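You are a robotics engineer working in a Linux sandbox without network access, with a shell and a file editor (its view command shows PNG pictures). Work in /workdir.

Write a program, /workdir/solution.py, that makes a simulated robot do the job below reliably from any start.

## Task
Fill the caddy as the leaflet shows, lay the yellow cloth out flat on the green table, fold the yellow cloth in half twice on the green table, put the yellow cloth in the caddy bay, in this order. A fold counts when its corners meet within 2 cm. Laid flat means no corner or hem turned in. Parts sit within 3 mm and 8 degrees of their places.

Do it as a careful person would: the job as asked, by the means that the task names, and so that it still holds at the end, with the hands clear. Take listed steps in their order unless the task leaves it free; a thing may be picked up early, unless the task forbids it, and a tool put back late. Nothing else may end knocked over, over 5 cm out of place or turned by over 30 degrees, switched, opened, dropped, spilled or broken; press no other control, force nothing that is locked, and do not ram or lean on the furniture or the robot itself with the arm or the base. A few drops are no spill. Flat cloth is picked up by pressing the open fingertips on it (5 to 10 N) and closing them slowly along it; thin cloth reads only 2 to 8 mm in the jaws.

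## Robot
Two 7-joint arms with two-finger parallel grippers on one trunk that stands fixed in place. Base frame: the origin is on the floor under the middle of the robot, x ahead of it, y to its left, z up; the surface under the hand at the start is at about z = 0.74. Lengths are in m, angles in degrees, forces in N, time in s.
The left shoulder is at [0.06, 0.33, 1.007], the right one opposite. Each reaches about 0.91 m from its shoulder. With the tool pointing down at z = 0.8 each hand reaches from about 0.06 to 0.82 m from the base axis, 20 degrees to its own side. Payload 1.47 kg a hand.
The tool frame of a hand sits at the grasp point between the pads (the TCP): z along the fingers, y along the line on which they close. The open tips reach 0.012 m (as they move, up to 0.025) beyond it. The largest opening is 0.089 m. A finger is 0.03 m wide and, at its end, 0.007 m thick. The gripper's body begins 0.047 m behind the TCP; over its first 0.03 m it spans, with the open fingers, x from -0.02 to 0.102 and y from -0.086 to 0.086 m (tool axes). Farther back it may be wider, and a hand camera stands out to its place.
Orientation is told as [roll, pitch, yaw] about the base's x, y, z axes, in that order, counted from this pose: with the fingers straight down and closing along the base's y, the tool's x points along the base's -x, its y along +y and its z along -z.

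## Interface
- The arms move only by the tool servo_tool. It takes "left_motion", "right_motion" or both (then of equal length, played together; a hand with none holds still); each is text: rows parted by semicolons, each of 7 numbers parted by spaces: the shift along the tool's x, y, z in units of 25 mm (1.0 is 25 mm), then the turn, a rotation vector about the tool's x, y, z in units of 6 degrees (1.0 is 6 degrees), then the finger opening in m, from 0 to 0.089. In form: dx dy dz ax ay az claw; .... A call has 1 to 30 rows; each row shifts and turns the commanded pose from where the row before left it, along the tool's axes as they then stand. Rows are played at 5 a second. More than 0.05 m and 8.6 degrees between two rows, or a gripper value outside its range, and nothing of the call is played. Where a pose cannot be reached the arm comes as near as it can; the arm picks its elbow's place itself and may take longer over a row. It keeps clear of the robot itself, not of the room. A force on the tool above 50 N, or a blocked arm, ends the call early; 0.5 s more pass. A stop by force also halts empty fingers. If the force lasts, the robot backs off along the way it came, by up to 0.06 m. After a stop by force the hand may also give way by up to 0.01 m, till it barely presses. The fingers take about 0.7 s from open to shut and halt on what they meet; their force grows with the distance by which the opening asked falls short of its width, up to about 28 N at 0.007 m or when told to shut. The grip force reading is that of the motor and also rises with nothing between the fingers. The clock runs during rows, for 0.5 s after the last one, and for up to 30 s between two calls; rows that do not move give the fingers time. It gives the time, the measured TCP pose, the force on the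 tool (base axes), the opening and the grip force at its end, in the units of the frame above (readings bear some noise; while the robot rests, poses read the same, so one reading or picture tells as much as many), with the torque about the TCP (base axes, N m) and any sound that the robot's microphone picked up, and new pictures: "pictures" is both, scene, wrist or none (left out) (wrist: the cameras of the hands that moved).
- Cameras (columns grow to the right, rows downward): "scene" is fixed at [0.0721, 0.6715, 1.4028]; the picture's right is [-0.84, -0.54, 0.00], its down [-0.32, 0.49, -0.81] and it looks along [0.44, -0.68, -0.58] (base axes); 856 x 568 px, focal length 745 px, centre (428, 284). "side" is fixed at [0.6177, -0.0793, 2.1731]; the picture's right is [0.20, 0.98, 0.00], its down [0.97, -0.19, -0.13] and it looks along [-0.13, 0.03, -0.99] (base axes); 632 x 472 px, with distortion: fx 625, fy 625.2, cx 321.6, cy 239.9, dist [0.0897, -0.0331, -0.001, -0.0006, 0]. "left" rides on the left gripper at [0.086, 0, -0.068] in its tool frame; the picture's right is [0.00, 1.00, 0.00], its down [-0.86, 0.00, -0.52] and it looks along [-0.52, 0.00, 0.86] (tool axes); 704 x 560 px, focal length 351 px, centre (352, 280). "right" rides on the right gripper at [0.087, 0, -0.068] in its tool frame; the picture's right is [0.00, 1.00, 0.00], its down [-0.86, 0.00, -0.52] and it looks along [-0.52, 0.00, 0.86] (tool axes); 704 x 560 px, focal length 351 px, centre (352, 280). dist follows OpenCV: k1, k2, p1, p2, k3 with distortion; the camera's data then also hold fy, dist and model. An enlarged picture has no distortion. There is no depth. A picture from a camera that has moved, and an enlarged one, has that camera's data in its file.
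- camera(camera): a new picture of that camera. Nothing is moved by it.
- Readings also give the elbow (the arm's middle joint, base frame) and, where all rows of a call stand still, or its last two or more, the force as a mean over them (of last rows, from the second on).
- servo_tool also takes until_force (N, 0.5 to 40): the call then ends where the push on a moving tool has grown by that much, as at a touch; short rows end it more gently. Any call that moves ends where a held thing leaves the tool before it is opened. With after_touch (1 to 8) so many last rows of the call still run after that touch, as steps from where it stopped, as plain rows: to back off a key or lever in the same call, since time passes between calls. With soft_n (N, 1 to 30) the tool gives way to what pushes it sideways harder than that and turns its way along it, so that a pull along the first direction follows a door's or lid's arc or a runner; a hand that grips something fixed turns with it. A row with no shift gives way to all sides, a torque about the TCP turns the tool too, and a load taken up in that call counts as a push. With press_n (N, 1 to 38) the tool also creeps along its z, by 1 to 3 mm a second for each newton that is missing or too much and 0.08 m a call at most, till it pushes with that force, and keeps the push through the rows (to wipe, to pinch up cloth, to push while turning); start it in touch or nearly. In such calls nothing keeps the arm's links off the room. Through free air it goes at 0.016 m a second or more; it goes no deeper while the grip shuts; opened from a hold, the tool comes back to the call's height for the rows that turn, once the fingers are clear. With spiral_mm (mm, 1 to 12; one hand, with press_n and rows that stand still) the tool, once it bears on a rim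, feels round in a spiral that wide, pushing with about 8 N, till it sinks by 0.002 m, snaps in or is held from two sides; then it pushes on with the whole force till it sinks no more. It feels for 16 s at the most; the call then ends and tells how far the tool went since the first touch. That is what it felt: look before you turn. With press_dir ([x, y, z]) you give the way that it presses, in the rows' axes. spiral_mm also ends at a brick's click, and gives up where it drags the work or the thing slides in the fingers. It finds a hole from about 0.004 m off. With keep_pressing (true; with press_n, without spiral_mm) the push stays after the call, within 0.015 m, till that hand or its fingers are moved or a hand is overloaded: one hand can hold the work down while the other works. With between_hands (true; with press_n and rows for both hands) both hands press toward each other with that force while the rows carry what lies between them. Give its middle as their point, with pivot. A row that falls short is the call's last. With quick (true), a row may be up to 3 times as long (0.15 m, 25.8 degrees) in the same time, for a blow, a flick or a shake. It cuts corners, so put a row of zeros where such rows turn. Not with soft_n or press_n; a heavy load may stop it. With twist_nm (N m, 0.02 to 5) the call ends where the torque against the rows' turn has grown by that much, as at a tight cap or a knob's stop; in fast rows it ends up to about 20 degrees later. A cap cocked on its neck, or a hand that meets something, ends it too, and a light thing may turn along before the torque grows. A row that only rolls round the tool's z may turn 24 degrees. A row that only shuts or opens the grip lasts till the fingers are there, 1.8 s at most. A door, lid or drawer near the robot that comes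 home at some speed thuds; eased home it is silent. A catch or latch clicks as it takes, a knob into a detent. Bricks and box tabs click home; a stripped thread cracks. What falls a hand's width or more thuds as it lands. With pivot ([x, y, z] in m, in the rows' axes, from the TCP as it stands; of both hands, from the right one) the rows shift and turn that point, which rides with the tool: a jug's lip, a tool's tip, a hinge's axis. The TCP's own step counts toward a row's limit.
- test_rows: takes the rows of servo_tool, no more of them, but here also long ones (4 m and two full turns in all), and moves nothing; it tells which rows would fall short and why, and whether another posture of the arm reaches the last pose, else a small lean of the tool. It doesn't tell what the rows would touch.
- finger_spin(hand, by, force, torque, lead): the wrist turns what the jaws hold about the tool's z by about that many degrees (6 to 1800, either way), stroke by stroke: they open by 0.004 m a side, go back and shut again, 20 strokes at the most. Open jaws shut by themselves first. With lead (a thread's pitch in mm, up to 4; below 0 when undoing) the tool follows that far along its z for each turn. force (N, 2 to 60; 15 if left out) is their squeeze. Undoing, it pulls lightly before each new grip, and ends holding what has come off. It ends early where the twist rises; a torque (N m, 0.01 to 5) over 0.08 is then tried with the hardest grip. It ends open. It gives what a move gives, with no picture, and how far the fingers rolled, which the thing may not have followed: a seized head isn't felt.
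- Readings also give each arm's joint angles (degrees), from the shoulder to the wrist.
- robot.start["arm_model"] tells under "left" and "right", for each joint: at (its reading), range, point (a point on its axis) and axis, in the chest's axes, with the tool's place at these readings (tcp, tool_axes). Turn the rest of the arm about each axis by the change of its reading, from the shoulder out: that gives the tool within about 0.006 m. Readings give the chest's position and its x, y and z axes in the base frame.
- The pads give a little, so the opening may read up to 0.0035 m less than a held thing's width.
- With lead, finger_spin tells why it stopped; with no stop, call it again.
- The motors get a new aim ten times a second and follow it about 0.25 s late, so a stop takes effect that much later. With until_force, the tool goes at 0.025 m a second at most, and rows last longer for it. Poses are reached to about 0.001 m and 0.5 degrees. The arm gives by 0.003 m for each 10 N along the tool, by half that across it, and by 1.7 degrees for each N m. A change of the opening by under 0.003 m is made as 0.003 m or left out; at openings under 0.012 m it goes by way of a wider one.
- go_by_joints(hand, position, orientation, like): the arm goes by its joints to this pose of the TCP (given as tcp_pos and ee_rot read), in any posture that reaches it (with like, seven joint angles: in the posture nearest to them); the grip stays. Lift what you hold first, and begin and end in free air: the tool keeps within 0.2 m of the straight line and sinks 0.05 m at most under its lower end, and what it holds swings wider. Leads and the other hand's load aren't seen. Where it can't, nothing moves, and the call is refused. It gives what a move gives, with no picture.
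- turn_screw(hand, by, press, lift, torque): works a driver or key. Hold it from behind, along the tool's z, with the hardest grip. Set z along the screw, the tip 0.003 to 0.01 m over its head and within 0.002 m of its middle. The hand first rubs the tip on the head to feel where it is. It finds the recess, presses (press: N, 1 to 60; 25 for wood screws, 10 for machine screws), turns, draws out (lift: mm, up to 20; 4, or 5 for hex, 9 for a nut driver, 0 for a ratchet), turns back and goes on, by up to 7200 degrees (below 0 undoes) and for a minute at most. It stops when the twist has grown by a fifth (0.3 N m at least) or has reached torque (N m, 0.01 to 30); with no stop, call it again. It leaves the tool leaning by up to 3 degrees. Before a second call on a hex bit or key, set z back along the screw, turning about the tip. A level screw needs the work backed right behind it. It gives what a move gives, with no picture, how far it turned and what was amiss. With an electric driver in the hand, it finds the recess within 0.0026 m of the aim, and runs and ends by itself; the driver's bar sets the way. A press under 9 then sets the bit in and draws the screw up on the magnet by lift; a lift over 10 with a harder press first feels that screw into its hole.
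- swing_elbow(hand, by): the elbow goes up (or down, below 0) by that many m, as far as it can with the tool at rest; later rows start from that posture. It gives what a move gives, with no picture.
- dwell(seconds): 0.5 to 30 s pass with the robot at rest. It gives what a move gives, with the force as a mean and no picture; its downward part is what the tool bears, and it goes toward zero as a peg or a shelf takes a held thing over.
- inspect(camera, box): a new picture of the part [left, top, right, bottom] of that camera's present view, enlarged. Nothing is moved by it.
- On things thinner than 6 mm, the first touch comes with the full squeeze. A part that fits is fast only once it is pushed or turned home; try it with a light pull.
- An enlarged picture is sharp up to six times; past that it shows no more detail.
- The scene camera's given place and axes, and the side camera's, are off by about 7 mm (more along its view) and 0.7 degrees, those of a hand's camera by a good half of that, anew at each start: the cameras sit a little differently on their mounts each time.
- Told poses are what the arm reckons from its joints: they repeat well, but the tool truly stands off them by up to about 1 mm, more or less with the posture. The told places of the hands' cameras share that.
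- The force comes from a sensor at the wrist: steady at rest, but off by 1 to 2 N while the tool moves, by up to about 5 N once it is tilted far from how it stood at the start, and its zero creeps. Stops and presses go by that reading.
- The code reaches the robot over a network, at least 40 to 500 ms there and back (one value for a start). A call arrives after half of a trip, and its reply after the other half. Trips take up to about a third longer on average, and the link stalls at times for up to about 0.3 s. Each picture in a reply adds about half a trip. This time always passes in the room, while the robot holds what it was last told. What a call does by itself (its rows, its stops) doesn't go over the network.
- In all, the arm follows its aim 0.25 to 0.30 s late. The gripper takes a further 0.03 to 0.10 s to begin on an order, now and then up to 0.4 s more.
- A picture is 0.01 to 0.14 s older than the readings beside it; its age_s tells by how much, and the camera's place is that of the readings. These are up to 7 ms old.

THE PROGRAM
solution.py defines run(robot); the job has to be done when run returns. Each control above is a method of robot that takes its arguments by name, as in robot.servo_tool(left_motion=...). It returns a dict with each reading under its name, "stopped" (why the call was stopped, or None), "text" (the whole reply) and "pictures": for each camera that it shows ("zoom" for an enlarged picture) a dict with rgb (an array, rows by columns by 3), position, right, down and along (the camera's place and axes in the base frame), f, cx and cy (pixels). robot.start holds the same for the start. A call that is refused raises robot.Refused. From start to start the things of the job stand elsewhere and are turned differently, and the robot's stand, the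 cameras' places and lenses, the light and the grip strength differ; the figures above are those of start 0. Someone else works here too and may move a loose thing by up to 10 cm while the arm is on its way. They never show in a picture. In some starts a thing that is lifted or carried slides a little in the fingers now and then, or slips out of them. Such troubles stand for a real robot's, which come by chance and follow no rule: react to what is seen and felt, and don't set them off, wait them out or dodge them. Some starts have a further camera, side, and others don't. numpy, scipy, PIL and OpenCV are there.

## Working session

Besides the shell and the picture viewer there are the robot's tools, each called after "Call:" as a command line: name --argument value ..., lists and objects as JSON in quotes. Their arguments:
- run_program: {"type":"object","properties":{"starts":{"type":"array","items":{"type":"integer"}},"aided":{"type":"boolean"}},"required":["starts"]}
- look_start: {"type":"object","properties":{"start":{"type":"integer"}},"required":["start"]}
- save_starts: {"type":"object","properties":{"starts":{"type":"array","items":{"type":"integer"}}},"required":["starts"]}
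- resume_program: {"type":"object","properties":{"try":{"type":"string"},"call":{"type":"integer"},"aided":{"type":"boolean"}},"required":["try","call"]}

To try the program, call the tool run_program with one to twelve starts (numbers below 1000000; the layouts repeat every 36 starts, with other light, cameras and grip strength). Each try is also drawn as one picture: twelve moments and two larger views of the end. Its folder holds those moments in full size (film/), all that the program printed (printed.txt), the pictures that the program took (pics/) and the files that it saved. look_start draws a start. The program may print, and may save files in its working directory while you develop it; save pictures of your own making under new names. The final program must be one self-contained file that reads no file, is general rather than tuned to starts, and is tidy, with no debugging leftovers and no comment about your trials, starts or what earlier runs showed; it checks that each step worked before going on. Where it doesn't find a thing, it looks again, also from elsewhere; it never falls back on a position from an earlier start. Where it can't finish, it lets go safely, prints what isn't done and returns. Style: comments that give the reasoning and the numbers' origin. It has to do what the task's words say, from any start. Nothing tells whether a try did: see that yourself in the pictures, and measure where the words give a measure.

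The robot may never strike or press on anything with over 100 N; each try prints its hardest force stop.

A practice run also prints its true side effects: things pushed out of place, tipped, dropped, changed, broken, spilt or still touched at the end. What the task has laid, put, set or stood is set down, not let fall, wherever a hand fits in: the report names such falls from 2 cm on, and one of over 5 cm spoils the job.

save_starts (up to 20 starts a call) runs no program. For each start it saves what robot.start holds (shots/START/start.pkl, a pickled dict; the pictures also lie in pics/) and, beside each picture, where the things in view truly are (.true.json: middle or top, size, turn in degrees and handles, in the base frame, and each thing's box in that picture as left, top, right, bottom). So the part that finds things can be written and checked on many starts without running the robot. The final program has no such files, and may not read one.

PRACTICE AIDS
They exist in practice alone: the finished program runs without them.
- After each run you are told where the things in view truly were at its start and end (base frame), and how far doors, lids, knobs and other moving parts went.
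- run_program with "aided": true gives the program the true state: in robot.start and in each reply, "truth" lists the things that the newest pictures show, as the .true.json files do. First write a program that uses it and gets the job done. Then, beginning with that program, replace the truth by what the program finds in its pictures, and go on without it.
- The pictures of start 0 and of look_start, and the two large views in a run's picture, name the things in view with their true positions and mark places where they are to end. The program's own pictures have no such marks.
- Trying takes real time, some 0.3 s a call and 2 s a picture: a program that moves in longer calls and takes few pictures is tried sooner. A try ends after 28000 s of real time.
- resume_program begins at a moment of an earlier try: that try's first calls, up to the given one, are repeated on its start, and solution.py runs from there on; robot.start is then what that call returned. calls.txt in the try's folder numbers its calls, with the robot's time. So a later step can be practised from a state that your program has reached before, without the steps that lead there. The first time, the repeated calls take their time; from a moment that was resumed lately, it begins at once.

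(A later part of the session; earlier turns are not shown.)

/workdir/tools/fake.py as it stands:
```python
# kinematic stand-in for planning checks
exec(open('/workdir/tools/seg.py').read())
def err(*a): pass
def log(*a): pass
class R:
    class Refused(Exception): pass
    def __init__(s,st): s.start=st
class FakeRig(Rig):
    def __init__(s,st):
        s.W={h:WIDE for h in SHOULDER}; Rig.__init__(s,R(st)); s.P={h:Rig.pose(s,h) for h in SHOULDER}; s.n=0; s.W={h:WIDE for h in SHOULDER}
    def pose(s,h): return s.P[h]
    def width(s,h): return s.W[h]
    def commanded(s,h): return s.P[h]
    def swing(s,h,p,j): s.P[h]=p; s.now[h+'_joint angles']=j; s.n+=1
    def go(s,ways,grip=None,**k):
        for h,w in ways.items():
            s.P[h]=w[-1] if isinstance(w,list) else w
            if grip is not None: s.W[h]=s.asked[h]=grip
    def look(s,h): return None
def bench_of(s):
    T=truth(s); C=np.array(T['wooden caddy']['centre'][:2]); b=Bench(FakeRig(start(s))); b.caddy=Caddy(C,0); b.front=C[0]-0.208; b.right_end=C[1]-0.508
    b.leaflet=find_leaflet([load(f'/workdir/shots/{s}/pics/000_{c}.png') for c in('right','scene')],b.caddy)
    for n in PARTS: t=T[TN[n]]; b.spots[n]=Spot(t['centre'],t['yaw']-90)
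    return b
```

Call:
run_program --starts '[0,1,3,5,8,14,19,22,25,30,31,32]' --aided true

```text
start 0: the program ran to its end; ended at 724 s after 386 calls; force stops 0; side effects: none; picture: runs/030_start0/film.png
truly, at the start (base frame, m): black cream jar middle [0.624, -0.269, 0.765], turned 148.0 degrees; brown cream jar middle [0.366, -0.242, 0.765], turned 126.0 degrees; red cream jar middle [0.53, -0.237, 0.765], turned -140.0 degrees; round dauber middle [0.543, -0.324, 0.775], turned -176.0 degrees; small cleaner bottle middle [0.306, -0.398, 0.796], turned -63.0 degrees; proofing spray can middle [0.452, -0.28, 0.801], turned -170.0 degrees; suede rubber pack middle [0.471, -0.421, 0.77], turned 37.0 degrees; lace pack middle [0.381, -0.323, 0.776], turned -64.0 degrees; yellow cloth middle [0.435, 0.275, 0.761], its own corners [[0.502, 0.338, 0.75], [0.496, 0.23, 0.741], [0.489, 0.199, 0.741], [0.344, 0.357, 0.741]], 23% lying open; green table top [0.62, 0.08, 0.74], turned -90.0 degrees; caddy bay top [0.422, -0.06, 0.746], turned -90.0 degrees; wooden caddy middle [0.48, -0.06, 0.758], turned -90.0 degrees
truly, at the end (base frame, m): black cream jar middle [0.624, -0.269, 0.765], turned 148.0 degrees; brown cream jar middle [0.366, -0.242, 0.765], turned 126.0 degrees; red cream jar middle [0.53, -0.237, 0.765], turned -140.0 degrees; round dauber middle [0.543, -0.324, 0.775], turned -176.0 degrees; small cleaner bottle middle [0.306, -0.398, 0.796], turned -63.0 degrees; proofing spray can middle [0.452, -0.28, 0.801], turned -170.0 degrees; suede rubber pack middle [0.471, -0.421, 0.77], turned 37.0 degrees; lace pack middle [0.381, -0.323, 0.776], turned -64.0 degrees; yellow cloth middle [0.427, -0.043, 0.75],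 its own corners [[0.499, 0.012, 0.761], [0.497, 0.028, 0.747], [0.496, 0.028, 0.756], [0.494, 0.03, 0.756]], 27% lying open; green table top [0.62, 0.08, 0.74], turned -90.0 degrees; caddy bay top [0.422, -0.06, 0.746], turned -90.0 degrees; wooden caddy middle [0.48, -0.06, 0.758], turned -90.0 degrees; leaflet middle [0.82, -0.129, 0.873], turned -96.0 degrees
23 38 40 ! the cloth is not in the  30 63 74 46 84 s87 87 s96 s98 F1 [12. 24.] [4. 9.] L2.3 L2.1 F2 [18.] [4.] L3.5 BAY [21.] [16.] L?

start 1: the program ran to its end; ended at 444 s after 284 calls; force stops 0; side effects: none; picture: runs/030_start1/film.png
truly, at the start (base frame, m): black cream jar middle [0.573, -0.269, 0.765], turned -172.0 degrees; brown cream jar middle [0.263, -0.174, 0.765], turned 69.0 degrees; red cream jar middle [0.678, -0.154, 0.765], turned 44.0 degrees; round dauber middle [0.604, -0.112, 0.775], turned 142.0 degrees; small cleaner bottle middle [0.417, -0.19, 0.796], turned -79.0 degrees; proofing spray can middle [0.48, -0.108, 0.801], turned 58.0 degrees; suede rubber pack middle [0.312, -0.285, 0.77], turned -115.0 degrees; lace pack middle [0.336, -0.128, 0.776], turned -49.0 degrees; yellow cloth middle [0.51, 0.366, 0.76], its own corners [[0.557, 0.44, 0.741], [0.567, 0.345, 0.741], [0.588, 0.327, 0.741], [0.411, 0.407, 0.741]], 21% lying open; green table top [0.57, 0.23, 0.74], turned -90.0 degrees; caddy bay top [0.373, 0.09, 0.746], turned -90.0 degrees; wooden caddy middle [0.43, 0.09, 0.758], turned -90.0 degrees; leaflet middle [0.763, 0.126, 0.873], turned -92.0 degrees
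truly, at the end (base frame, m): black cream jar middle [0.573, -0.269, 0.765], turned -172.0 degrees; brown cream jar middle [0.263, -0.174, 0.765], turned 69.0 degrees; red cream jar middle [0.678, -0.154, 0.765], turned 44.0 degrees; round dauber middle [0.604, -0.112, 0.775], turned 142.0 degrees; small cleaner bottle middle [0.417, -0.19, 0.796], turned -79.0 degrees; proofing spray can middle [0.48, -0.108, 0.801], turned 58.0 degrees; suede rubber pack middle [0.312, -0.285, 0.77], turned -115.0 degrees; lace pack middle [0.336, -0.128, 0.776], turned -49.0 degrees; yellow cloth middle [0.374, 0.108, 0.75], its own corners [[0.44, 0.185, 0.749], [0.438, 0.187, 0.749], [0.448, 0.17, 0.753], [0.437, 0.184, 0.747]], 27% lying open; green table top [0.57, 0.23, 0.74], turned -90.0 degrees; caddy bay top [0.373, 0.09, 0.746], turned -90.0 degrees; wooden caddy middle [0.43, 0.09, 0.758], turned -90.0 degrees; leaflet middle [0.763, 0.126, 0.873], turned -92.0 degrees
21 38 84 s80 88 s92 s98 F1 [ 8. 23.] [ 2. 15.] L2.5 L2.2 F2 [6.] [3.] F2s [8.] [8.] L3.3 BAY [20.] [20.] L?

start 3: the program ran to its end; ended at 765 s after 422 calls; force stops 0; side effects: none; picture: runs/030_start3/film.png
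truly, at the start (base frame, m): black cream jar middle [0.785, -0.209, 0.765], turned 72.0 degrees; brown cream jar middle [0.391, -0.19, 0.765], turned -124.0 degrees; red cream jar middle [0.455, -0.28, 0.765], turned 36.0 degrees; round dauber middle [0.661, -0.313, 0.775], turned -100.0 degrees; small cleaner bottle middle [0.661, -0.138, 0.796], turned -85.0 degrees; proofing spray can middle [0.466, -0.183, 0.801], turned 43.0 degrees; suede rubber pack middle [0.584, -0.277, 0.77], turned -149.0 degrees; lace pack middle [0.601, -0.185, 0.776], turned 95.0 degrees; yellow cloth middle [0.6, 0.43, 0.759], its own corners [[0.675, 0.483, 0.744], [0.644, 0.382, 0.742], [0.642, 0.367, 0.742], [0.534, 0.533, 0.741]], 22% lying open; green table top [0.67, 0.18, 0.74], turned -90.0 degrees; caddy bay top [0.473, 0.04, 0.746], turned -90.0 degrees; wooden caddy middle [0.53, 0.04, 0.758], turned -90.0 degrees
truly, at the end (base frame, m): black cream jar middle [0.785, -0.209, 0.765], turned 72.0 degrees; brown cream jar middle [0.391, -0.19, 0.765], turned -124.0 degrees; red cream jar middle [0.455, -0.28, 0.765], turned 36.0 degrees; round dauber middle [0.661, -0.313, 0.775], turned -100.0 degrees; small cleaner bottle middle [0.661, -0.138, 0.796], turned -85.0 degrees; proofing spray can middle [0.466, -0.183, 0.801], turned 43.0 degrees; suede rubber pack middle [0.584, -0.277, 0.77], turned -149.0 degrees; lace pack middle [0.601, -0.185, 0.776], turned 95.0 degrees; yellow cloth middle [0.589, 0.369, 0.743], its own corners [[0.433, 0.478, 0.751], [0.496, 0.194, 0.741], [0.612, 0.252, 0.745], [0.637, 0.51, 0.75]], 74% lying open; green table top [0.67, 0.18, 0.74], turned -90.0 degrees; caddy bay top [0.479, 0.0, 0.746], turned -80.0 degrees; leaflet middle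 [0.838, 0.078, 0.873], turned -92.0 degrees; wooden caddy middle [0.535, 0.01, 0.758], turned -80.0 degrees
22 39 47 82 s94 s96 s96 93 s96 s98 68 85 s90 s98 95 s51 54 TROUBLE it did not come to lie flat

start 5: the program ran to its end; ended at 721 s after 393 calls; force stops 0; side effects: none; picture: runs/030_start5/film.png
truly, at the start (base frame, m): black cream jar middle [0.695, -0.332, 0.765], turned 79.0 degrees; brown cream jar middle [0.456, -0.431, 0.765], turned -20.0 degrees; red cream jar middle [0.603, -0.27, 0.765], turned 91.0 degrees; round dauber middle [0.542, -0.231, 0.775], turned -157.0 degrees; small cleaner bottle middle [0.643, -0.436, 0.796], turned 141.0 degrees; proofing spray can middle [0.514, -0.35, 0.801], turned 164.0 degrees; suede rubber pack middle [0.742, -0.225, 0.77], turned -158.0 degrees; lace pack middle [0.552, -0.413, 0.776], turned 95.0 degrees; yellow cloth middle [0.675, 0.236, 0.763], its own corners [[0.73, 0.307, 0.746], [0.732, 0.189, 0.741], [0.727, 0.159, 0.741], [0.584, 0.315, 0.749]], 22% lying open; green table top [0.72, 0.08, 0.74], turned -90.0 degrees; caddy bay top [0.522, -0.06, 0.746], turned -90.0 degrees; wooden caddy middle [0.58, -0.06, 0.758], turned -90.0 degrees
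truly, at the end (base frame, m): black cream jar middle [0.695, -0.332, 0.765], turned 79.0 degrees; brown cream jar middle [0.456, -0.431, 0.765], turned -20.0 degrees; red cream jar middle [0.603, -0.27, 0.765], turned 91.0 degrees; round dauber middle [0.547, -0.252, 0.775], turned -169.0 degrees; small cleaner bottle middle [0.643, -0.436, 0.796], turned 141.0 degrees; proofing spray can middle [0.514, -0.35, 0.801], turned 164.0 degrees; suede rubber pack middle [0.742, -0.225, 0.77], turned -158.0 degrees; lace pack middle [0.552, -0.413, 0.776], turned 95.0 degrees; yellow cloth middle [0.5, -0.028, 0.762], its own corners [[0.561, 0.066, 0.749], [0.535, 0.015, 0.78], [0.605, -0.086, 0.747], [0.56, 0.062, 0.747]], 32% lying open; green table top [0.72, 0.08, 0.74], turned -90.0 degrees; caddy bay top [0.533, -0.115, 0.746], turned -80.0 degrees; wooden caddy middle [0.59, -0.105, 0.758], turned -80.0 degrees; leaflet middle [0.909, -0.071, 0.873], turned -86.0 degrees
22 44 91 s94 s96 90 s98 92 s98 90 s98 F1 [10. 21.] [ 2. 15.] L2.5 L2.4 F2 [167.] [167.] F2s [167.] [167.] L2.1 BAY [158.] [158.] L?

start 8: the program ran to its end; ended at 366 s after 214 calls; force stops 0; side effects: none; picture: runs/030_start8/film.png
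truly, at the start (base frame, m): black cream jar middle [0.507, -0.466, 0.765], turned -96.0 degrees; brown cream jar middle [0.629, -0.282, 0.765], turned 105.0 degrees; red cream jar middle [0.484, -0.369, 0.765], turned 172.0 degrees; round dauber middle [0.414, -0.407, 0.775], turned -100.0 degrees; small cleaner bottle middle [0.674, -0.501, 0.796], turned 134.0 degrees; proofing spray can middle [0.733, -0.423, 0.801], turned -83.0 degrees; suede rubber pack middle [0.422, -0.34, 0.77], turned -175.0 degrees; lace pack middle [0.673, -0.42, 0.776], turned 57.0 degrees; yellow cloth middle [0.581, 0.231, 0.762], its own corners [[0.641, 0.308, 0.745], [0.622, 0.219, 0.741], [0.644, 0.213, 0.746], [0.448, 0.263, 0.748]], 21% lying open; green table top [0.67, 0.03, 0.74], turned -90.0 degrees; caddy bay top [0.472, -0.11, 0.746], turned -90.0 degrees; wooden caddy middle [0.53, -0.11, 0.758], turned -90.0 degrees
truly, at the end (base frame, m): black cream jar middle [0.507, -0.466, 0.765], turned -96.0 degrees; brown cream jar middle [0.629, -0.282, 0.765], turned 105.0 degrees; red cream jar middle [0.484, -0.369, 0.765], turned 172.0 degrees; round dauber middle [0.414, -0.407, 0.775], turned -100.0 degrees; small cleaner bottle middle [0.674, -0.501, 0.796], turned 134.0 degrees; proofing spray can middle [0.733, -0.423, 0.801], turned -83.0 degrees; suede rubber pack middle [0.422, -0.34, 0.77], turned -175.0 degrees; lace pack middle [0.673, -0.42, 0.776], turned 57.0 degrees; yellow cloth middle [0.46, -0.079, 0.755], its own corners [[0.529, 0.005, 0.77], [0.516, 0.001, 0.783], [0.518, -0.001, 0.757], [0.549, -0.161, 0.755]], 31% lying open; green table top [0.67, 0.03, 0.74], turned -90.0 degrees; caddy bay top [0.472, -0.11, 0.746], turned -90.0 degrees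; wooden caddy middle [0.53, -0.11, 0.758], turned -90.0 degrees; leaflet middle [0.885, -0.14, 0.873], turned -91.0 degrees
21 51 75 98 s99 F1 [20. 20.] [ 3. 17.] L2.3 L1.7 F2 [198.] [198.] L2.2 BAY [168.] [167.] L?

start 14: the program ran to its end; ended at 287 s after 189 calls; force stops 0; side effects: none; picture: runs/030_start14/film.png
truly, at the start (base frame, m): black cream jar middle [0.661, -0.271, 0.765], turned -38.0 degrees; brown cream jar middle [0.631, -0.355, 0.765], turned -106.0 degrees; red cream jar middle [0.378, -0.352, 0.765], turned 23.0 degrees; round dauber middle [0.471, -0.246, 0.775], turned -168.0 degrees; small cleaner bottle middle [0.373, -0.243, 0.796], turned -170.0 degrees; proofing spray can middle [0.726, -0.138, 0.801], turned -99.0 degrees; suede rubber pack middle [0.566, -0.211, 0.77], turned 170.0 degrees; lace pack middle [0.468, -0.309, 0.776], turned -11.0 degrees; yellow cloth middle [0.538, 0.337, 0.759], its own corners [[0.616, 0.367, 0.744], [0.564, 0.304, 0.741], [0.577, 0.262, 0.744], [0.477, 0.453, 0.741]], 21% lying open; green table top [0.67, 0.13, 0.74], turned -90.0 degrees; caddy bay top [0.472, -0.01, 0.746], turned -90.0 degrees; wooden caddy middle [0.53, -0.01, 0.758], turned -90.0 degrees
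truly, at the end (base frame, m): black cream jar middle [0.661, -0.271, 0.765], turned -38.0 degrees; brown cream jar middle [0.631, -0.355, 0.765], turned -106.0 degrees; red cream jar middle [0.378, -0.352, 0.765], turned 23.0 degrees; round dauber middle [0.471, -0.246, 0.775], turned -168.0 degrees; small cleaner bottle middle [0.373, -0.243, 0.796], turned -170.0 degrees; proofing spray can middle [0.726, -0.138, 0.801], turned -99.0 degrees; suede rubber pack middle [0.566, -0.211, 0.77], turned 170.0 degrees; lace pack middle [0.468, -0.309, 0.776], turned -11.0 degrees; yellow cloth middle [0.474, 0.006, 0.75], its own corners [[0.544, 0.08, 0.751], [0.543, 0.079, 0.747], [0.551, 0.058, 0.754], [0.542, 0.082, 0.751]], 26% lying open; green table top [0.67, 0.13, 0.74], turned -90.0 degrees; caddy bay top [0.472, -0.01, 0.746], turned -90.0 degrees; wooden caddy middle [0.53, -0.01, 0.758], turned -90.0 degrees; leaflet middle [0.87, -0.028, 0.873], turned -90.0 degrees
21 58 67 100 F1 [12. 13.] [4. 7.] L2.4 L2.4 F2 [14.] [6.] L3.2 BAY [26.] [26.] L?

start 19: the program ran to its end; ended at 452 s after 264 calls; force stops 0; side effects: none; picture: runs/030_start19/film.png
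truly, at the start (base frame, m): black cream jar middle [0.434, -0.427, 0.765], turned -67.0 degrees; brown cream jar middle [0.505, -0.299, 0.765], turned 126.0 degrees; red cream jar middle [0.61, -0.289, 0.765], turned 51.0 degrees; round dauber middle [0.373, -0.336, 0.775], turned 39.0 degrees; small cleaner bottle middle [0.631, -0.221, 0.796], turned 112.0 degrees; proofing spray can middle [0.38, -0.231, 0.801], turned 133.0 degrees; suede rubber pack middle [0.433, -0.362, 0.77], turned -151.0 degrees; lace pack middle [0.53, -0.413, 0.776], turned 1.0 degrees; yellow cloth middle [0.563, 0.249, 0.761], its own corners [[0.632, 0.315, 0.744], [0.625, 0.223, 0.744], [0.624, 0.195, 0.741], [0.433, 0.258, 0.741]], 22% lying open; green table top [0.67, 0.08, 0.74], turned -90.0 degrees; caddy bay top [0.472, -0.06, 0.746], turned -90.0 degrees; wooden caddy middle [0.53, -0.06, 0.758], turned -90.0 degrees
truly, at the end (base frame, m): black cream jar middle [0.434, -0.427, 0.765], turned -67.0 degrees; brown cream jar middle [0.505, -0.299, 0.765], turned 126.0 degrees; red cream jar middle [0.61, -0.289, 0.765], turned 51.0 degrees; round dauber middle [0.373, -0.336, 0.775], turned 39.0 degrees; small cleaner bottle middle [0.631, -0.221, 0.796], turned 112.0 degrees; proofing spray can middle [0.38, -0.231, 0.801], turned 133.0 degrees; suede rubber pack middle [0.433, -0.362, 0.77], turned -151.0 degrees; lace pack middle [0.53, -0.413, 0.776], turned 1.0 degrees; yellow cloth middle [0.457, -0.029, 0.754], its own corners [[0.52, 0.055, 0.775], [0.521, 0.05, 0.778], [0.511, 0.05, 0.756], [0.553, -0.105, 0.751]], 30% lying open; green table top [0.67, 0.08, 0.74], turned -90.0 degrees; caddy bay top [0.472, -0.06, 0.746], turned -90.0 degrees; wooden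 caddy middle [0.53, -0.06, 0.758], turned -90.0 degrees; leaflet middle [0.854, -0.081, 0.873], turned -94.0 degrees
22 60 94 s97 s96 98 s99 F1 [ 3. 14.] [1. 1.] L2.2 L2.3 F2 [171.] [171.] F2s [174.] [174.] L2.3 BAY [165.] [163.] L?

start 22: the program ran to its end; ended at 664 s after 372 calls; force stops 0; side effects: none; picture: runs/030_start22/film.png
truly, at the start (base frame, m): black cream jar middle [0.585, -0.49, 0.765], turned -153.0 degrees; brown cream jar middle [0.725, -0.497, 0.765], turned 105.0 degrees; red cream jar middle [0.623, -0.572, 0.765], turned -126.0 degrees; round dauber middle [0.512, -0.527, 0.775], turned -57.0 degrees; small cleaner bottle middle [0.662, -0.658, 0.796], turned -3.0 degrees; proofing spray can middle [0.822, -0.448, 0.801], turned -92.0 degrees; suede rubber pack middle [0.603, -0.695, 0.77], turned -98.0 degrees; lace pack middle [0.547, -0.618, 0.776], turned 26.0 degrees; yellow cloth middle [0.606, 0.038, 0.762], its own corners [[0.681, 0.099, 0.759], [0.646, -0.002, 0.741], [0.658, -0.017, 0.748], [0.503, 0.117, 0.741]], 21% lying open; green table top [0.77, -0.17, 0.74], turned -90.0 degrees; caddy bay top [0.572, -0.31, 0.746], turned -90.0 degrees; wooden caddy middle [0.63, -0.31, 0.758], turned -90.0 degrees
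truly, at the end (base frame, m): black cream jar middle [0.585, -0.49, 0.765], turned -153.0 degrees; brown cream jar middle [0.725, -0.497, 0.765], turned 105.0 degrees; red cream jar middle [0.623, -0.572, 0.765], turned -126.0 degrees; round dauber middle [0.512, -0.527, 0.775], turned -57.0 degrees; small cleaner bottle middle [0.662, -0.658, 0.796], turned -3.0 degrees; proofing spray can middle [0.822, -0.448, 0.801], turned -92.0 degrees; suede rubber pack middle [0.603, -0.695, 0.77], turned -98.0 degrees; lace pack middle [0.547, -0.618, 0.776], turned 26.0 degrees; yellow cloth middle [0.576, -0.291, 0.75], its own corners [[0.64, -0.231, 0.755], [0.647, -0.208, 0.754], [0.649, -0.208, 0.749], [0.628, -0.265, 0.781]], 29% lying open; green table top [0.77, -0.17, 0.74], turned -90.0 degrees; caddy bay top [0.572, -0.31, 0.746], turned -90.0 degrees; wooden caddy middle [0.63, -0.31, 0.758], turned -90.0 degrees; leaflet middle [0.972, -0.332, 0.873], turned -86.0 degrees
21 47 66 94 s96 s97 s97 82 s93 s95 s98 F1 [ 6. 10.] [5. 3.] L2.1 L2.5 F2 [62.] [52.] L2.8 BAY [68.] [60.] L5.2

start 25: the program ran to its end; ended at 411 s after 245 calls; force stops 0; side effects: none; picture: runs/030_start25/film.png
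truly, at the start (base frame, m): black cream jar middle [0.727, -0.51, 0.765], turned 16.0 degrees; brown cream jar middle [0.617, -0.406, 0.765], turned 116.0 degrees; red cream jar middle [0.607, -0.326, 0.765], turned -100.0 degrees; round dauber middle [0.414, -0.382, 0.775], turned 128.0 degrees; small cleaner bottle middle [0.488, -0.472, 0.796], turned 127.0 degrees; proofing spray can middle [0.556, -0.546, 0.801], turned 95.0 degrees; suede rubber pack middle [0.688, -0.432, 0.77], turned 101.0 degrees; lace pack middle [0.532, -0.37, 0.776], turned 120.0 degrees; yellow cloth middle [0.595, 0.113, 0.761], its own corners [[0.657, 0.166, 0.747], [0.644, 0.09, 0.741], [0.65, 0.064, 0.762], [0.488, 0.176, 0.741]], 21% lying open; green table top [0.72, -0.02, 0.74], turned -90.0 degrees; caddy bay top [0.522, -0.16, 0.746], turned -90.0 degrees; wooden caddy middle [0.58, -0.16, 0.758], turned -90.0 degrees
truly, at the end (base frame, m): black cream jar middle [0.727, -0.51, 0.765], turned 16.0 degrees; brown cream jar middle [0.617, -0.406, 0.765], turned 116.0 degrees; red cream jar middle [0.607, -0.326, 0.765], turned -100.0 degrees; round dauber middle [0.414, -0.382, 0.775], turned 128.0 degrees; small cleaner bottle middle [0.488, -0.472, 0.796], turned 127.0 degrees; proofing spray can middle [0.556, -0.546, 0.801], turned 95.0 degrees; suede rubber pack middle [0.688, -0.432, 0.77], turned 101.0 degrees; lace pack middle [0.532, -0.37, 0.776], turned 120.0 degrees; yellow cloth middle [0.496, -0.125, 0.757], its own corners [[0.605, -0.176, 0.752], [0.551, -0.045, 0.773], [0.553, -0.041, 0.786], [0.506, -0.065, 0.751]], 29% lying open; green table top [0.72, -0.02, 0.74], turned -90.0 degrees; caddy bay top [0.522, -0.16, 0.746], turned -90.0 degrees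; wooden caddy middle [0.58, -0.16, 0.758], turned -90.0 degrees; leaflet middle [0.875, -0.11, 0.873], turned -85.0 degrees
21 29 34 58 87 s96 F1 [16. 27.] [ 8. 26.] L2.2 L2.5 F2 [149.] [149.] F2s [151.] [151.] L2.2 BAY [149.] [149.] L?

start 30: the program ran to its end; ended at 508 s after 303 calls; force stops 0; side effects: none; picture: runs/030_start30/film.png
truly, at the start (base frame, m): black cream jar middle [0.619, -0.278, 0.765], turned 103.0 degrees; brown cream jar middle [0.383, -0.298, 0.765], turned -164.0 degrees; red cream jar middle [0.596, -0.449, 0.765], turned -100.0 degrees; round dauber middle [0.447, -0.336, 0.775], turned 93.0 degrees; small cleaner bottle middle [0.551, -0.279, 0.796], turned -92.0 degrees; proofing spray can middle [0.677, -0.384, 0.801], turned 21.0 degrees; suede rubber pack middle [0.446, -0.399, 0.77], turned 57.0 degrees; lace pack middle [0.317, -0.302, 0.776], turned 125.0 degrees; yellow cloth middle [0.441, 0.274, 0.76], its own corners [[0.532, 0.306, 0.75], [0.468, 0.223, 0.741], [0.463, 0.206, 0.741], [0.358, 0.375, 0.741]], 22% lying open; green table top [0.62, 0.08, 0.74], turned -90.0 degrees; caddy bay top [0.422, -0.06, 0.746], turned -90.0 degrees; wooden caddy middle [0.48, -0.06, 0.758], turned -90.0 degrees; leaflet middle [0.801, -0.041, 0.873], turned -97.0 degrees
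truly, at the end (base frame, m): black cream jar middle [0.619, -0.278, 0.765], turned 103.0 degrees; brown cream jar middle [0.383, -0.298, 0.765], turned -164.0 degrees; red cream jar middle [0.596, -0.449, 0.765], turned -100.0 degrees; round dauber middle [0.447, -0.336, 0.775], turned 93.0 degrees; small cleaner bottle middle [0.551, -0.279, 0.796], turned -92.0 degrees; proofing spray can middle [0.677, -0.384, 0.801], turned 21.0 degrees; suede rubber pack middle [0.446, -0.399, 0.77], turned 57.0 degrees; lace pack middle [0.317, -0.302, 0.776], turned 125.0 degrees; yellow cloth middle [0.408, -0.027, 0.756], its own corners [[0.45, 0.043, 0.778], [0.458, 0.048, 0.781], [0.466, 0.05, 0.787], [0.484, -0.107, 0.747]], 31% lying open; green table top [0.62, 0.08, 0.74], turned -90.0 degrees; caddy bay top [0.422, -0.06, 0.746], turned -90.0 degrees; wooden caddy middle [0.48, -0.06, 0.758], turned -90.0 degrees; leaflet middle [0.801, -0.041, 0.873], turned -97.0 degrees
22 59 72 85 s91 s97 s97 90 s99 F1 [15. 20.] [11. 17.] L2.3 L2.4 F2 [199.] [198.] L2.5 BAY [163.] [158.] L?

start 31: the program ran to its end; ended at 412 s after 250 calls; force stops 0; side effects: none; picture: runs/030_start31/film.png
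truly, at the start (base frame, m): black cream jar middle [0.489, -0.364, 0.765], turned 157.0 degrees; brown cream jar middle [0.685, -0.467, 0.765], turned 156.0 degrees; red cream jar middle [0.732, -0.383, 0.765], turned 140.0 degrees; round dauber middle [0.459, -0.245, 0.775], turned -96.0 degrees; small cleaner bottle middle [0.721, -0.265, 0.796], turned -28.0 degrees; proofing spray can middle [0.621, -0.278, 0.801], turned 85.0 degrees; suede rubber pack middle [0.476, -0.304, 0.77], turned 164.0 degrees; lace pack middle [0.911, -0.292, 0.776], turned 176.0 degrees; yellow cloth middle [0.697, 0.337, 0.76], its own corners [[0.737, 0.412, 0.742], [0.731, 0.325, 0.741], [0.757, 0.302, 0.745], [0.569, 0.365, 0.741]], 20% lying open; green table top [0.77, 0.08, 0.74], turned -90.0 degrees; caddy bay top [0.572, -0.06, 0.746], turned -90.0 degrees; wooden caddy middle [0.63, -0.06, 0.758], turned -90.0 degrees
truly, at the end (base frame, m): black cream jar middle [0.489, -0.364, 0.765], turned 157.0 degrees; brown cream jar middle [0.685, -0.467, 0.765], turned 156.0 degrees; red cream jar middle [0.732, -0.383, 0.765], turned 140.0 degrees; round dauber middle [0.459, -0.245, 0.775], turned -96.0 degrees; small cleaner bottle middle [0.721, -0.265, 0.796], turned -28.0 degrees; proofing spray can middle [0.621, -0.278, 0.801], turned 85.0 degrees; suede rubber pack middle [0.476, -0.304, 0.77], turned 164.0 degrees; lace pack middle [0.911, -0.292, 0.776], turned 176.0 degrees; yellow cloth middle [0.554, -0.032, 0.754], its own corners [[0.594, 0.055, 0.769], [0.615, 0.054, 0.767], [0.614, 0.055, 0.765], [0.634, -0.071, 0.747]], 29% lying open; green table top [0.77, 0.08, 0.74], turned -90.0 degrees; caddy bay top [0.572, -0.06, 0.746], turned -90.0 degrees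; wooden caddy middle [0.63, -0.06, 0.758], turned -90.0 degrees; leaflet middle [0.938, -0.015, 0.873], turned -98.0 degrees
20 46 91 s90 99 s99 F1 [5. 9.] [4. 4.] L2.3 L2.5 F2 [164.] [164.] F2s [165.] [165.] L2.3 BAY [134.] [132.] L?

start 32: the program ran to its end; ended at 507 s after 298 calls; force stops 0; side effects: none; picture: runs/030_start32/film.png
truly, at the start (base frame, m): black cream jar middle [0.839, -0.334, 0.765], turned 25.0 degrees; brown cream jar middle [0.637, -0.324, 0.765], turned -114.0 degrees; red cream jar middle [0.483, -0.365, 0.765], turned 21.0 degrees; round dauber middle [0.665, -0.235, 0.775], turned 143.0 degrees; small cleaner bottle middle [0.58, -0.211, 0.796], turned 49.0 degrees; proofing spray can middle [0.748, -0.24, 0.801], turned -146.0 degrees; suede rubber pack middle [0.672, -0.407, 0.77], turned -102.0 degrees; lace pack middle [0.5, -0.267, 0.776], turned -67.0 degrees; yellow cloth middle [0.625, 0.32, 0.759], its own corners [[0.703, 0.343, 0.759], [0.649, 0.287, 0.741], [0.668, 0.262, 0.741], [0.555, 0.417, 0.741]], 21% lying open; green table top [0.77, 0.13, 0.74], turned -90.0 degrees; caddy bay top [0.572, -0.01, 0.746], turned -90.0 degrees; wooden caddy middle [0.63, -0.01, 0.758], turned -90.0 degrees
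truly, at the end (base frame, m): black cream jar middle [0.839, -0.334, 0.765], turned 25.0 degrees; brown cream jar middle [0.637, -0.324, 0.765], turned -114.0 degrees; red cream jar middle [0.483, -0.365, 0.765], turned 21.0 degrees; round dauber middle [0.665, -0.235, 0.775], turned 143.0 degrees; small cleaner bottle middle [0.58, -0.211, 0.796], turned 49.0 degrees; proofing spray can middle [0.748, -0.24, 0.801], turned -146.0 degrees; suede rubber pack middle [0.672, -0.407, 0.77], turned -102.0 degrees; lace pack middle [0.5, -0.267, 0.776], turned -67.0 degrees; yellow cloth middle [0.575, 0.008, 0.75], its own corners [[0.65, 0.066, 0.754], [0.641, 0.08, 0.751], [0.643, 0.084, 0.754], [0.642, 0.084, 0.756]], 27% lying open; green table top [0.77, 0.13, 0.74], turned -90.0 degrees; caddy bay top [0.572, -0.01, 0.746], turned -90.0 degrees; wooden caddy middle [0.63, -0.01, 0.758], turned -90.0 degrees; leaflet middle [0.95, -0.04, 0.873], turned -91.0 degrees
21 33 47 43 87 s95 s94 99 s100 F1 [ 3. 64.] [ 2. 63.] L2.2 L1.7 F2 [67.] [67.] L3.2 BAY [20.] [20.] L?
```

```bash
cd /workdir; for s in 0 1 5 8 14 19 22 25 30 31 32; do echo "== $s"; awk '/STATE F1/{p=1} p' runs/030_start$s/log.txt | grep -E "THICK|PRESS|SHUT|GRIP|STATE|TROUBLE" | cut -c1-150 | sed -n '1p;4,9p'; done
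```

```text
== 0
STATE F1 0.0423 0.0034 True [0.2902 0.1469 0.2927 0.1437] 3d [0.0119 0.0238] 2d [0.0045 0.0091] [[0.504, 0.119, 0.742], [0.505, 0.413, 0.741], [0.496,
   THICK 2.8539 -0.1273
   PRESS left 0.0027 0.0360 0.5662 6.1000 at 9.8312
   SHUT [('left', 0.0067, 23.8, 6.2)]
   GRIP [('left', 0.0067, 23.9, 0.036, np.float64(0.002653871206530245), 4)]
STATE F2 0.0214 0.0031 True [0.1467 0.1497 0.1465 0.1411] 3d [0.0185] 2d [0.0042] [[0.502, 0.41, 0.759], [0.505, 0.413, 0.741], [0.505, 0.413, 0.749],
   THICK 5.9026 -0.6498
== 1
STATE F1 0.0429 0.0034 True [0.2959 0.1457 0.2949 0.1448] 3d [0.0083 0.0232] 2d [0.0022 0.0146] [[0.456, 0.561, 0.749], [0.45, 0.278, 0.763], [0.454, 
   THICK 2.3266 -0.0362
   PRESS left 0.0021 0.0360 0.6561 6.2000 at 8.1102
   SHUT [('left', 0.0059, 11.5, 6.4)]
   GRIP [('left', 0.0059, 11.5, 0.036, np.float64(0.0021266279238698394), 3)]
STATE F2 0.0218 0.0030 True [0.15   0.1484 0.1492 0.1434] 3d [0.0059] 2d [0.0032] [[0.459, 0.559, 0.743], [0.457, 0.564, 0.742], [0.456, 0.562, 0.746]
STATE F2s 0.0219 0.0024 True [0.1497 0.1498 0.1487 0.1423] 3d [0.0077] 2d [0.0076] [[0.463, 0.563, 0.743], [0.461, 0.569, 0.742], [0.462, 0.566, 0.745
== 5
STATE F1 0.0429 0.0072 True [0.2937 0.1468 0.2961 0.1446] 3d [0.0102 0.0212] 2d [0.0022 0.015 ] [[0.603, 0.412, 0.758], [0.604, 0.129, 0.759], [0.604,
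   THICK 3.3540 -1.2216
   PRESS left 0.0032 0.0360 -0.3053 7.3000 at 30.1398
   SHUT [('left', 0.002, 3.5, 7.0)]
   GRIP [('left', 0.002, 3.5, 0.036, np.float64(0.0031540074049106527), 4)]
STATE F2 0.0284 0.0355 True [0.1527 0.1961 0.2354 0.1312] 3d [0.1671] 2d [0.1666] [[0.605, 0.414, 0.754], [0.579, 0.359, 0.743], [0.648, 0.253, 0.741]
STATE F2s 0.0286 0.0402 True [0.1547 0.1999 0.2389 0.1295] 3d [0.1673] 2d [0.1669] [[0.607, 0.416, 0.752], [0.58, 0.36, 0.743], [0.651, 0.255, 0.741],
== 8
STATE F1 0.0425 0.0058 True [0.2933 0.1432 0.2957 0.1459] 3d [0.0202 0.0205] 2d [0.0032 0.0173] [[0.539, 0.371, 0.742], [0.522, 0.374, 0.753], [0.546,
   THICK 3.2291 -0.8921
   PRESS left 0.0030 0.0360 -0.0378 6.4000 at 27.8809
   SHUT [('left', 0.0077, 27.0, 5.8)]
   GRIP [('left', 0.002, 10.8, 0.036, np.float64(0.0030291069226749735), 4)]
STATE F2 0.0280 0.0147 True [0.1543 0.1644 0.2292 0.1451] 3d [0.198] 2d [0.1979] [[0.537, 0.397, 0.742], [0.522, 0.402, 0.751], [0.526, 0.377, 0.749],
   THICK 3.7984 -1.1498
== 14
STATE F1 0.0431 0.0058 True [0.2933 0.1482 0.297  0.1442] 3d [0.0116 0.0129] 2d [0.0036 0.0067] [[0.549, 0.464, 0.755], [0.555, 0.461, 0.744], [0.555,
   THICK 3.0978 -0.6973
   PRESS left 0.0029 0.0360 -0.0667 7.9000 at 12.6598
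   SHUT [('left', 0.0071, 15.7, 7.0)]
   GRIP [('left', 0.0071, 16.2, 0.036, np.float64(0.0028978228139081353), 4)]
STATE F2 0.0220 0.0035 True [0.1467 0.1483 0.1535 0.1448] 3d [0.0145] 2d [0.0063] [[0.557, 0.466, 0.744], [0.556, 0.463, 0.741], [0.55, 0.465, 0.754],
   THICK 5.3664 -0.6237
== 19
STATE F1 0.0430 0.0037 True [0.2935 0.1492 0.2938 0.144 ] 3d [0.0032 0.0141] 2d [0.001  0.0014] [[0.553, 0.42, 0.745], [0.554, 0.419, 0.759], [0.558, 
   THICK 3.2017 -1.1011
   PRESS left 0.0030 0.0360 -0.2230 8.1000 at 22.1819
   SHUT [('left', 0.0063, 10.0, 9.2)]
   GRIP [('left', 0.0021, 27.7, 0.036, np.float64(0.003001661676919598), 4)]
STATE F2 0.0292 0.0272 True [0.1594 0.1853 0.2341 0.1389] 3d [0.1707] 2d [0.1707] [[0.553, 0.448, 0.742], [0.555, 0.447, 0.754], [0.547, 0.423, 0.749]
STATE F2s 0.0293 0.0281 True [0.1588 0.1878 0.2352 0.138 ] 3d [0.1738] 2d [0.1738] [[0.553, 0.449, 0.742], [0.556, 0.448, 0.752], [0.548, 0.426, 0.75]
== 22
STATE F1 0.0425 0.0122 True [0.2992 0.1436 0.2895 0.1461] 3d [0.0058 0.0095] 2d [0.005  0.0032] [[0.657, -0.054, 0.753], [0.623, 0.231, 0.748], [0.623
   THICK 3.1789 -0.5362
   PRESS left 0.0030 0.0360 0.2893 5.6000 at 11.6802
   SHUT [('left', 0.0059, 12.4, 9.4)]
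   GRIP [('left', 0.0028, 24.5, 0.036, np.float64(0.0029789042749312823), 4)]
STATE F2 0.0218 0.0092 True [0.1449 0.1478 0.1479 0.1502] 3d [0.0621] 2d [0.052] [[0.619, 0.225, 0.75], [0.62, 0.236, 0.747], [0.621, 0.238, 0.743], [
   THICK 4.8033 -1.0547
== 25
STATE F1 0.0432 0.0031 True [0.2899 0.1453 0.3029 0.1464] 3d [0.0162 0.0272] 2d [0.0081 0.0262] [[0.603, 0.013, 0.742], [0.588, 0.296, 0.741], [0.605,
   THICK 3.2527 -0.3884
   PRESS left 0.0031 0.0360 0.2494 7.2000 at 17.7540
   SHUT [('left', 0.003, 4.2, 7.3)]
   GRIP [('left', 0.0019, 27.6, 0.036, np.float64(0.0030527443450246495), 4)]
STATE F2 0.0289 0.0508 True [0.1523 0.2086 0.2405 0.1321] 3d [0.1488] 2d [0.1488] [[0.646, 0.197, 0.743], [0.589, 0.318, 0.741], [0.605, 0.34, 0.742],
STATE F2s 0.0290 0.0518 True [0.1535 0.2092 0.2413 0.1304] 3d [0.151] 2d [0.151] [[0.647, 0.196, 0.743], [0.59, 0.319, 0.741], [0.605, 0.341, 0.741], 
== 30
STATE F1 0.0430 0.0108 True [0.294  0.1467 0.3023 0.1421] 3d [0.0145 0.0197] 2d [0.0114 0.017 ] [[0.475, 0.108, 0.752], [0.49, 0.398, 0.761], [0.503, 
   THICK 3.0399 -0.5712
   PRESS left 0.0028 0.0360 -0.0352 7.6000 at 19.0600
   SHUT [('left', 0.002, 10.5, 9.7)]
   GRIP [('left', 0.002, 10.8, 0.036, np.float64(0.0028398736784552626), 4)]
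STATE F2 0.0283 0.0126 True [0.1612 0.1648 0.2267 0.1408] 3d [0.1986] 2d [0.1984] [[0.492, 0.395, 0.755], [0.493, 0.401, 0.752], [0.503, 0.414, 0.751]
   THICK 4.2822 -1.2237
== 31
STATE F1 0.0431 0.0049 True [0.2919 0.146  0.2976 0.1461] 3d [0.0051 0.009 ] 2d [0.0041 0.0041] [[0.655, 0.116, 0.757], [0.657, 0.413, 0.744], [0.656,
   THICK 3.5449 -0.9921
   PRESS left 0.0033 0.0360 -0.2080 6.5000 at 12.3299
   SHUT [('left', 0.0028, 4.3, 7.2)]
   GRIP [('left', 0.0028, 3.6, 0.036, np.float64(0.0033448753399790477), 4)]
STATE F2 0.0257 0.0250 True [0.1415 0.1804 0.2066 0.1359] 3d [0.164] 2d [0.164] [[0.642, 0.389, 0.745], [0.658, 0.405, 0.744], [0.656, 0.412, 0.741], 
STATE F2s 0.0258 0.0234 True [0.1431 0.1788 0.2067 0.1359] 3d [0.1651] 2d [0.1651] [[0.644, 0.392, 0.744], [0.661, 0.408, 0.744], [0.658, 0.414, 0.741
== 32
STATE F1 0.0437 0.0031 True [0.2953 0.1477 0.2958 0.1476] 3d [0.0028 0.0636] 2d [0.002 0.063] [[0.658, 0.165, 0.742], [0.612, 0.417, 0.741], [0.655, 0
   THICK 2.9497 -0.6011
   PRESS left 0.0027 0.0360 0.2139 7.6000 at 14.5708
   SHUT [('left', 0.0071, 14.7, 6.9)]
   GRIP [('left', 0.0071, 14.2, 0.036, np.float64(0.002749732915856429), 4)]
STATE F2 0.0220 0.0032 True [0.149  0.1508 0.1505 0.1419] 3d [0.0673] 2d [0.0673] [[0.655, 0.46, 0.745], [0.611, 0.416, 0.741], [0.657, 0.462, 0.742],
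   THICK 5.3715 -1.5187
```

```bash
cd /workdir; cat tools/rows.py; ls runs/030_start8 runs/030_start19; grep -n "STOP" runs/030_start3/log.txt | grep -v "as much as" | cut -c1-250; grep -n "STOP" runs/030_start5/log.txt | grep -v "as much as"| cut -c1-250
```

```text
import sys,glob,cv2,numpy as np
# rows.py out run width starts...
out,run,w=sys.argv[1],sys.argv[2],int(sys.argv[3]); R=[]
for s in sys.argv[4:]:
    fs=sorted(glob.glob(f'/workdir/runs/{run}_start{s}/d*.jpg')); t=[]
    for f in fs:
        im=cv2.imread(f); im=cv2.resize(im,(w,int(w*0.774)),interpolation=cv2.INTER_AREA); cv2.putText(im,s+' '+f.split('/')[-1][1:-4],(3,14),0,0.5,(0,255,255),1); t.append(im)
    n=1900//w
    for i in range(0,len(t),n): R.append(np.hstack(t[i:i+n]))
W=max(r.shape[1] for r in R); cv2.imwrite(out,np.vstack([np.pad(r,((0,2),(0,W-r.shape[1]),(0,0))) for r in R]))
runs/030_start19:
calls.txt
d01_drag.jpg
d02_lift.jpg
d03_smooth.jpg
d04_smooth.jpg
d05_lift.jpg
d06_smooth.jpg
d07_flat.jpg
d08_carry.jpg
d09_carry.jpg
d10_held.jpg
d11_held.jpg
d12_f2.jpg
d13_carry.jpg
d14_held.jpg
d15_held.jpg
d16_bay.jpg
film
film.png
log.txt
pics
printed.txt
solution.py

runs/030_start8:
calls.txt
d01_drag.jpg
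d02_lift.jpg
d03_lift.jpg
d04_smooth.jpg
d05_flat.jpg
d06_carry.jpg
d07_carry.jpg
d08_held.jpg
d09_held.jpg
d10_carry.jpg
d11_held.jpg
d12_held.jpg
d13_bay.jpg
film
film.png
log.txt
pics
printed.txt
solution.py
345:  #293 531.8 servo_  l n2 p[0.6174, 0.3523, 0.8023] r[-0.3, -0.1, 97.5] F[-1.1, -0.7, -0.3] w0.0840 g0 j7=-84 e[0.24 0.34 1.24] STOP stopped in row 2 (left hand): the held thing left the tool; the commanded pose is now the measured one
295:  #251 481.9 servo_  l n2 p[0.6798, 0.1345, 0.8014] r[0.4, 0.0, -105.3] F[-0.5, 0.4, 0.0] w0.0836 g0 j7=92 e[0.29 0.25 1.18] STOP stopped in row 2 (left hand): the held thing left the tool; the commanded pose is now the measured one
```

```bash
cd /workdir; cat exp5.py; cat tools/resume.py; cat /tmp/res.py; python3 tools/rows.py /tmp/a.jpg 030 236 3 5
```

```text
ROUNDS=12; HEM_OPEN=0.036; HEM_IN=0.018; LOW=0.0035; LAYER=0.0015; GLIDE=-0.4
def state(bench):
    stand_back(bench); o=look_at_cloth(bench); log('STATE',o.area,cloth_truth()[1],o.whole,o.quad()[1],o.is_flat(),cloth_truth()[0].round(3).tolist()); show(o,'state'); return o
def run(robot):
    global SPY,ZOOM,LAYER
    SPY=robot=Spy(robot); bench=resumed(robot); rig=bench.rig
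    for xy in ((0.45,0.45),(0.45,0.3)):
        p=Pose(xy,TABLE+tip_reach(0.036),180); bench.travel('left',p.shifted((0,0,0.02)),0.036); rig.go({'left':p.shifted((0,0,0.005))})
        for f in (2,4,7,12):
            rig.fingers(['left'],[0.036]*10,press_n=f); log('TOUCH',xy,f,1000*(rig.pose('left').p[2]-p.p[2]),float(rig.force('left')[2]),rig.now['left_torque'])
        rig.go({'left':rig.pose('left').shifted((0,0,0.03))})
    ZOOM=True; o=state(bench)
    for k in range(2):
        LAYER=(0.0015,0.0025)[k]
        rate_corners(o,[]); a,b=sorted(sorted(o.vertices,key=lambda v:v.angle)[:4],key=lambda v:v.xy[0])[:2]
        lay_out(bench,*plan_lift(bench,a,b)); o=state(bench)
        F=flaws_of(o); log('FLAWS',[(round(d,3),r.round(2).tolist(),round(heading(u))) for d,r,u in F[:5]]); done=[]
        for d,r,u in F:
            if len(done)<2 and all(np.linalg.norm(r-x)>0.12 for x in done): smooth_out(bench,d,r,u); done.append(r)
        o=state(bench)
# resume.py run -> src snippet with what a resumed try needs
import sys,re,pickle,numpy as np
exec(open('/workdir/tools/fake.py').read())
run=sys.argv[1]; s=int(run.split('start')[1])%36; st=start(s); b=bench_of(s); T=open(f'/workdir/runs/{run}/log.txt').read()
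m={h:[float(x) for x in g.split()] for h,g in re.findall(r'CAL (\w+) \[[^]]*\] \S+ \S+ \[([^]]*)\]',T)}
import json
print('RES=',json.loads(json.dumps(dict(arm=st['arm_model'],chest=st['chest position'],mount=m,caddy=list(b.caddy.xy),leaf=[*b.leaflet.xy,b.leaflet.angle]),default=lambda a:np.array(a).tolist())))
print('''
def resumed(robot):
    robot.start=dict(robot.start); robot.start.setdefault('arm_model',RES['arm']); robot.start.setdefault('chest position',RES['chest'])
    rig=Rig(robot); b=Bench(rig); b.caddy=Caddy(RES['caddy'],0); b.leaflet=Spot(RES['leaf'][:2],RES['leaf'][2]); b.front=b.caddy.xy[0]-0.208; b.right_end=b.caddy.xy[1]-0.508
    b.stowed=set(PARTS); robot.truth.setdefault('wooden caddy',{'centre':RES['caddy']})
    for h,m in RES['mount'].items(): rig.mount[h]=np.array(m)
    return b
''')
RES= {'arm': {'left': {'at': [31.82, -6.18, -2.64, 116.17, -0.3, 69.93, -150.65], 'range': [[-175.0, 175.0], [-116.0, 118.0], [-175.0, 175.0], [-3.0, 181.0], [-175.0, 175.0], [-95.0, 178.0], [-175.0, 175.0]], 'point': [[0.06, 0.33, 0.0], [0.06, 0.33, 0.0], [0.0332, 0.3466, 0.2913], [0.0788, 0.3212, 0.2969], [0.3828, 0.151, 0.2526], [0.3828, 0.151, 0.2526], [0.4491, 0.1138, 0.1557]], 'axis': [[0.0, 0.0, -1.0], [0.5272, 0.8497, 0.0], [0.0914, -0.0567, -0.9942], [0.4878, 0.8729, -0.0049], [-0.8194, 0.4599, 0.3421], [0.4894, 0.872, 0.0], [-0.001, 0.0005, 1.0]], 'slides': [False, False, False, False, False, False, False], 'tcp': [0.4493, 0.1137, 0.0059], 'tool_axes': [[-1.0, -0.0008, -0.001], [-0.0008, 1.0, -0.0005], [0.001, -0.0005, -1.0]]}, 'right': {'at': [75.81, -40.12, -43.03, 123.91, -26.19, 88.07, -138.88], 'range': [[-175.0, 175.0], [-116.0, 118.0], [-175.0, 175.0], [-3.0, 181.0], [-175.0, 175.0], [-95.0, 178.0], [-175.0, 175.0]], 'point': [[0.06, -0.33, 0.0], [0.06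, -0.33, 0.0], [0.0137, -0.513, 0.2241], [0.0556, -0.4934, 0.2488], [0.3372, -0.2915, 0.3061], [0.3372, -0.2915, 0.3061], [0.3942, -0.2416, 0.209]], 'axis': [[0.0, 0.0, 1.0], [-0.9695, 0.2452, 0.0], [-0.158, -0.6247, 0.7647], [-0.5808, 0.6851, 0.4397], [0.7509, 0.6594, -0.0357], [-0.6599, 0.7514, -0.0016], [-0.0004, -0.0025, -1.0]], 'slides': [False, False, False, False, False, False, False], 'tcp': [0.3942, -0.242, 0.0592], 'tool_axes': [[-1.0, -0.003, 0.0005], [-0.003, 1.0, -0.0025], [-0.0004, -0.0025, -1.0]]}}, 'chest': [0.0, 0.0, 1.007], 'mount': {'left': [0.0007, -0.0023, 0.0031, -0.004, -0.0031, -0.0027]}, 'caddy': [0.48, -0.06], 'leaf': [0.7324999999999999, -0.15, 3.75]}

def resumed(robot):
    robot.start=dict(robot.start); robot.start.setdefault('arm_model',RES['arm']); robot.start.setdefault('chest position',RES['chest'])
    rig=Rig(robot); b=Bench(rig); b.caddy=Caddy(RES['caddy'],0); b.leaflet=Spot(RES['leaf'][:2],RES['leaf'][2]); b.front=b.caddy.xy[0]-0.208; b.right_end=b.caddy.xy[1]-0.508
    b.stowed=set(PARTS); robot.truth.setdefault('wooden caddy',{'centre':RES['caddy']})
    for h,m in RES['mount'].items(): rig.mount[h]=np.array(m)
    return b
```

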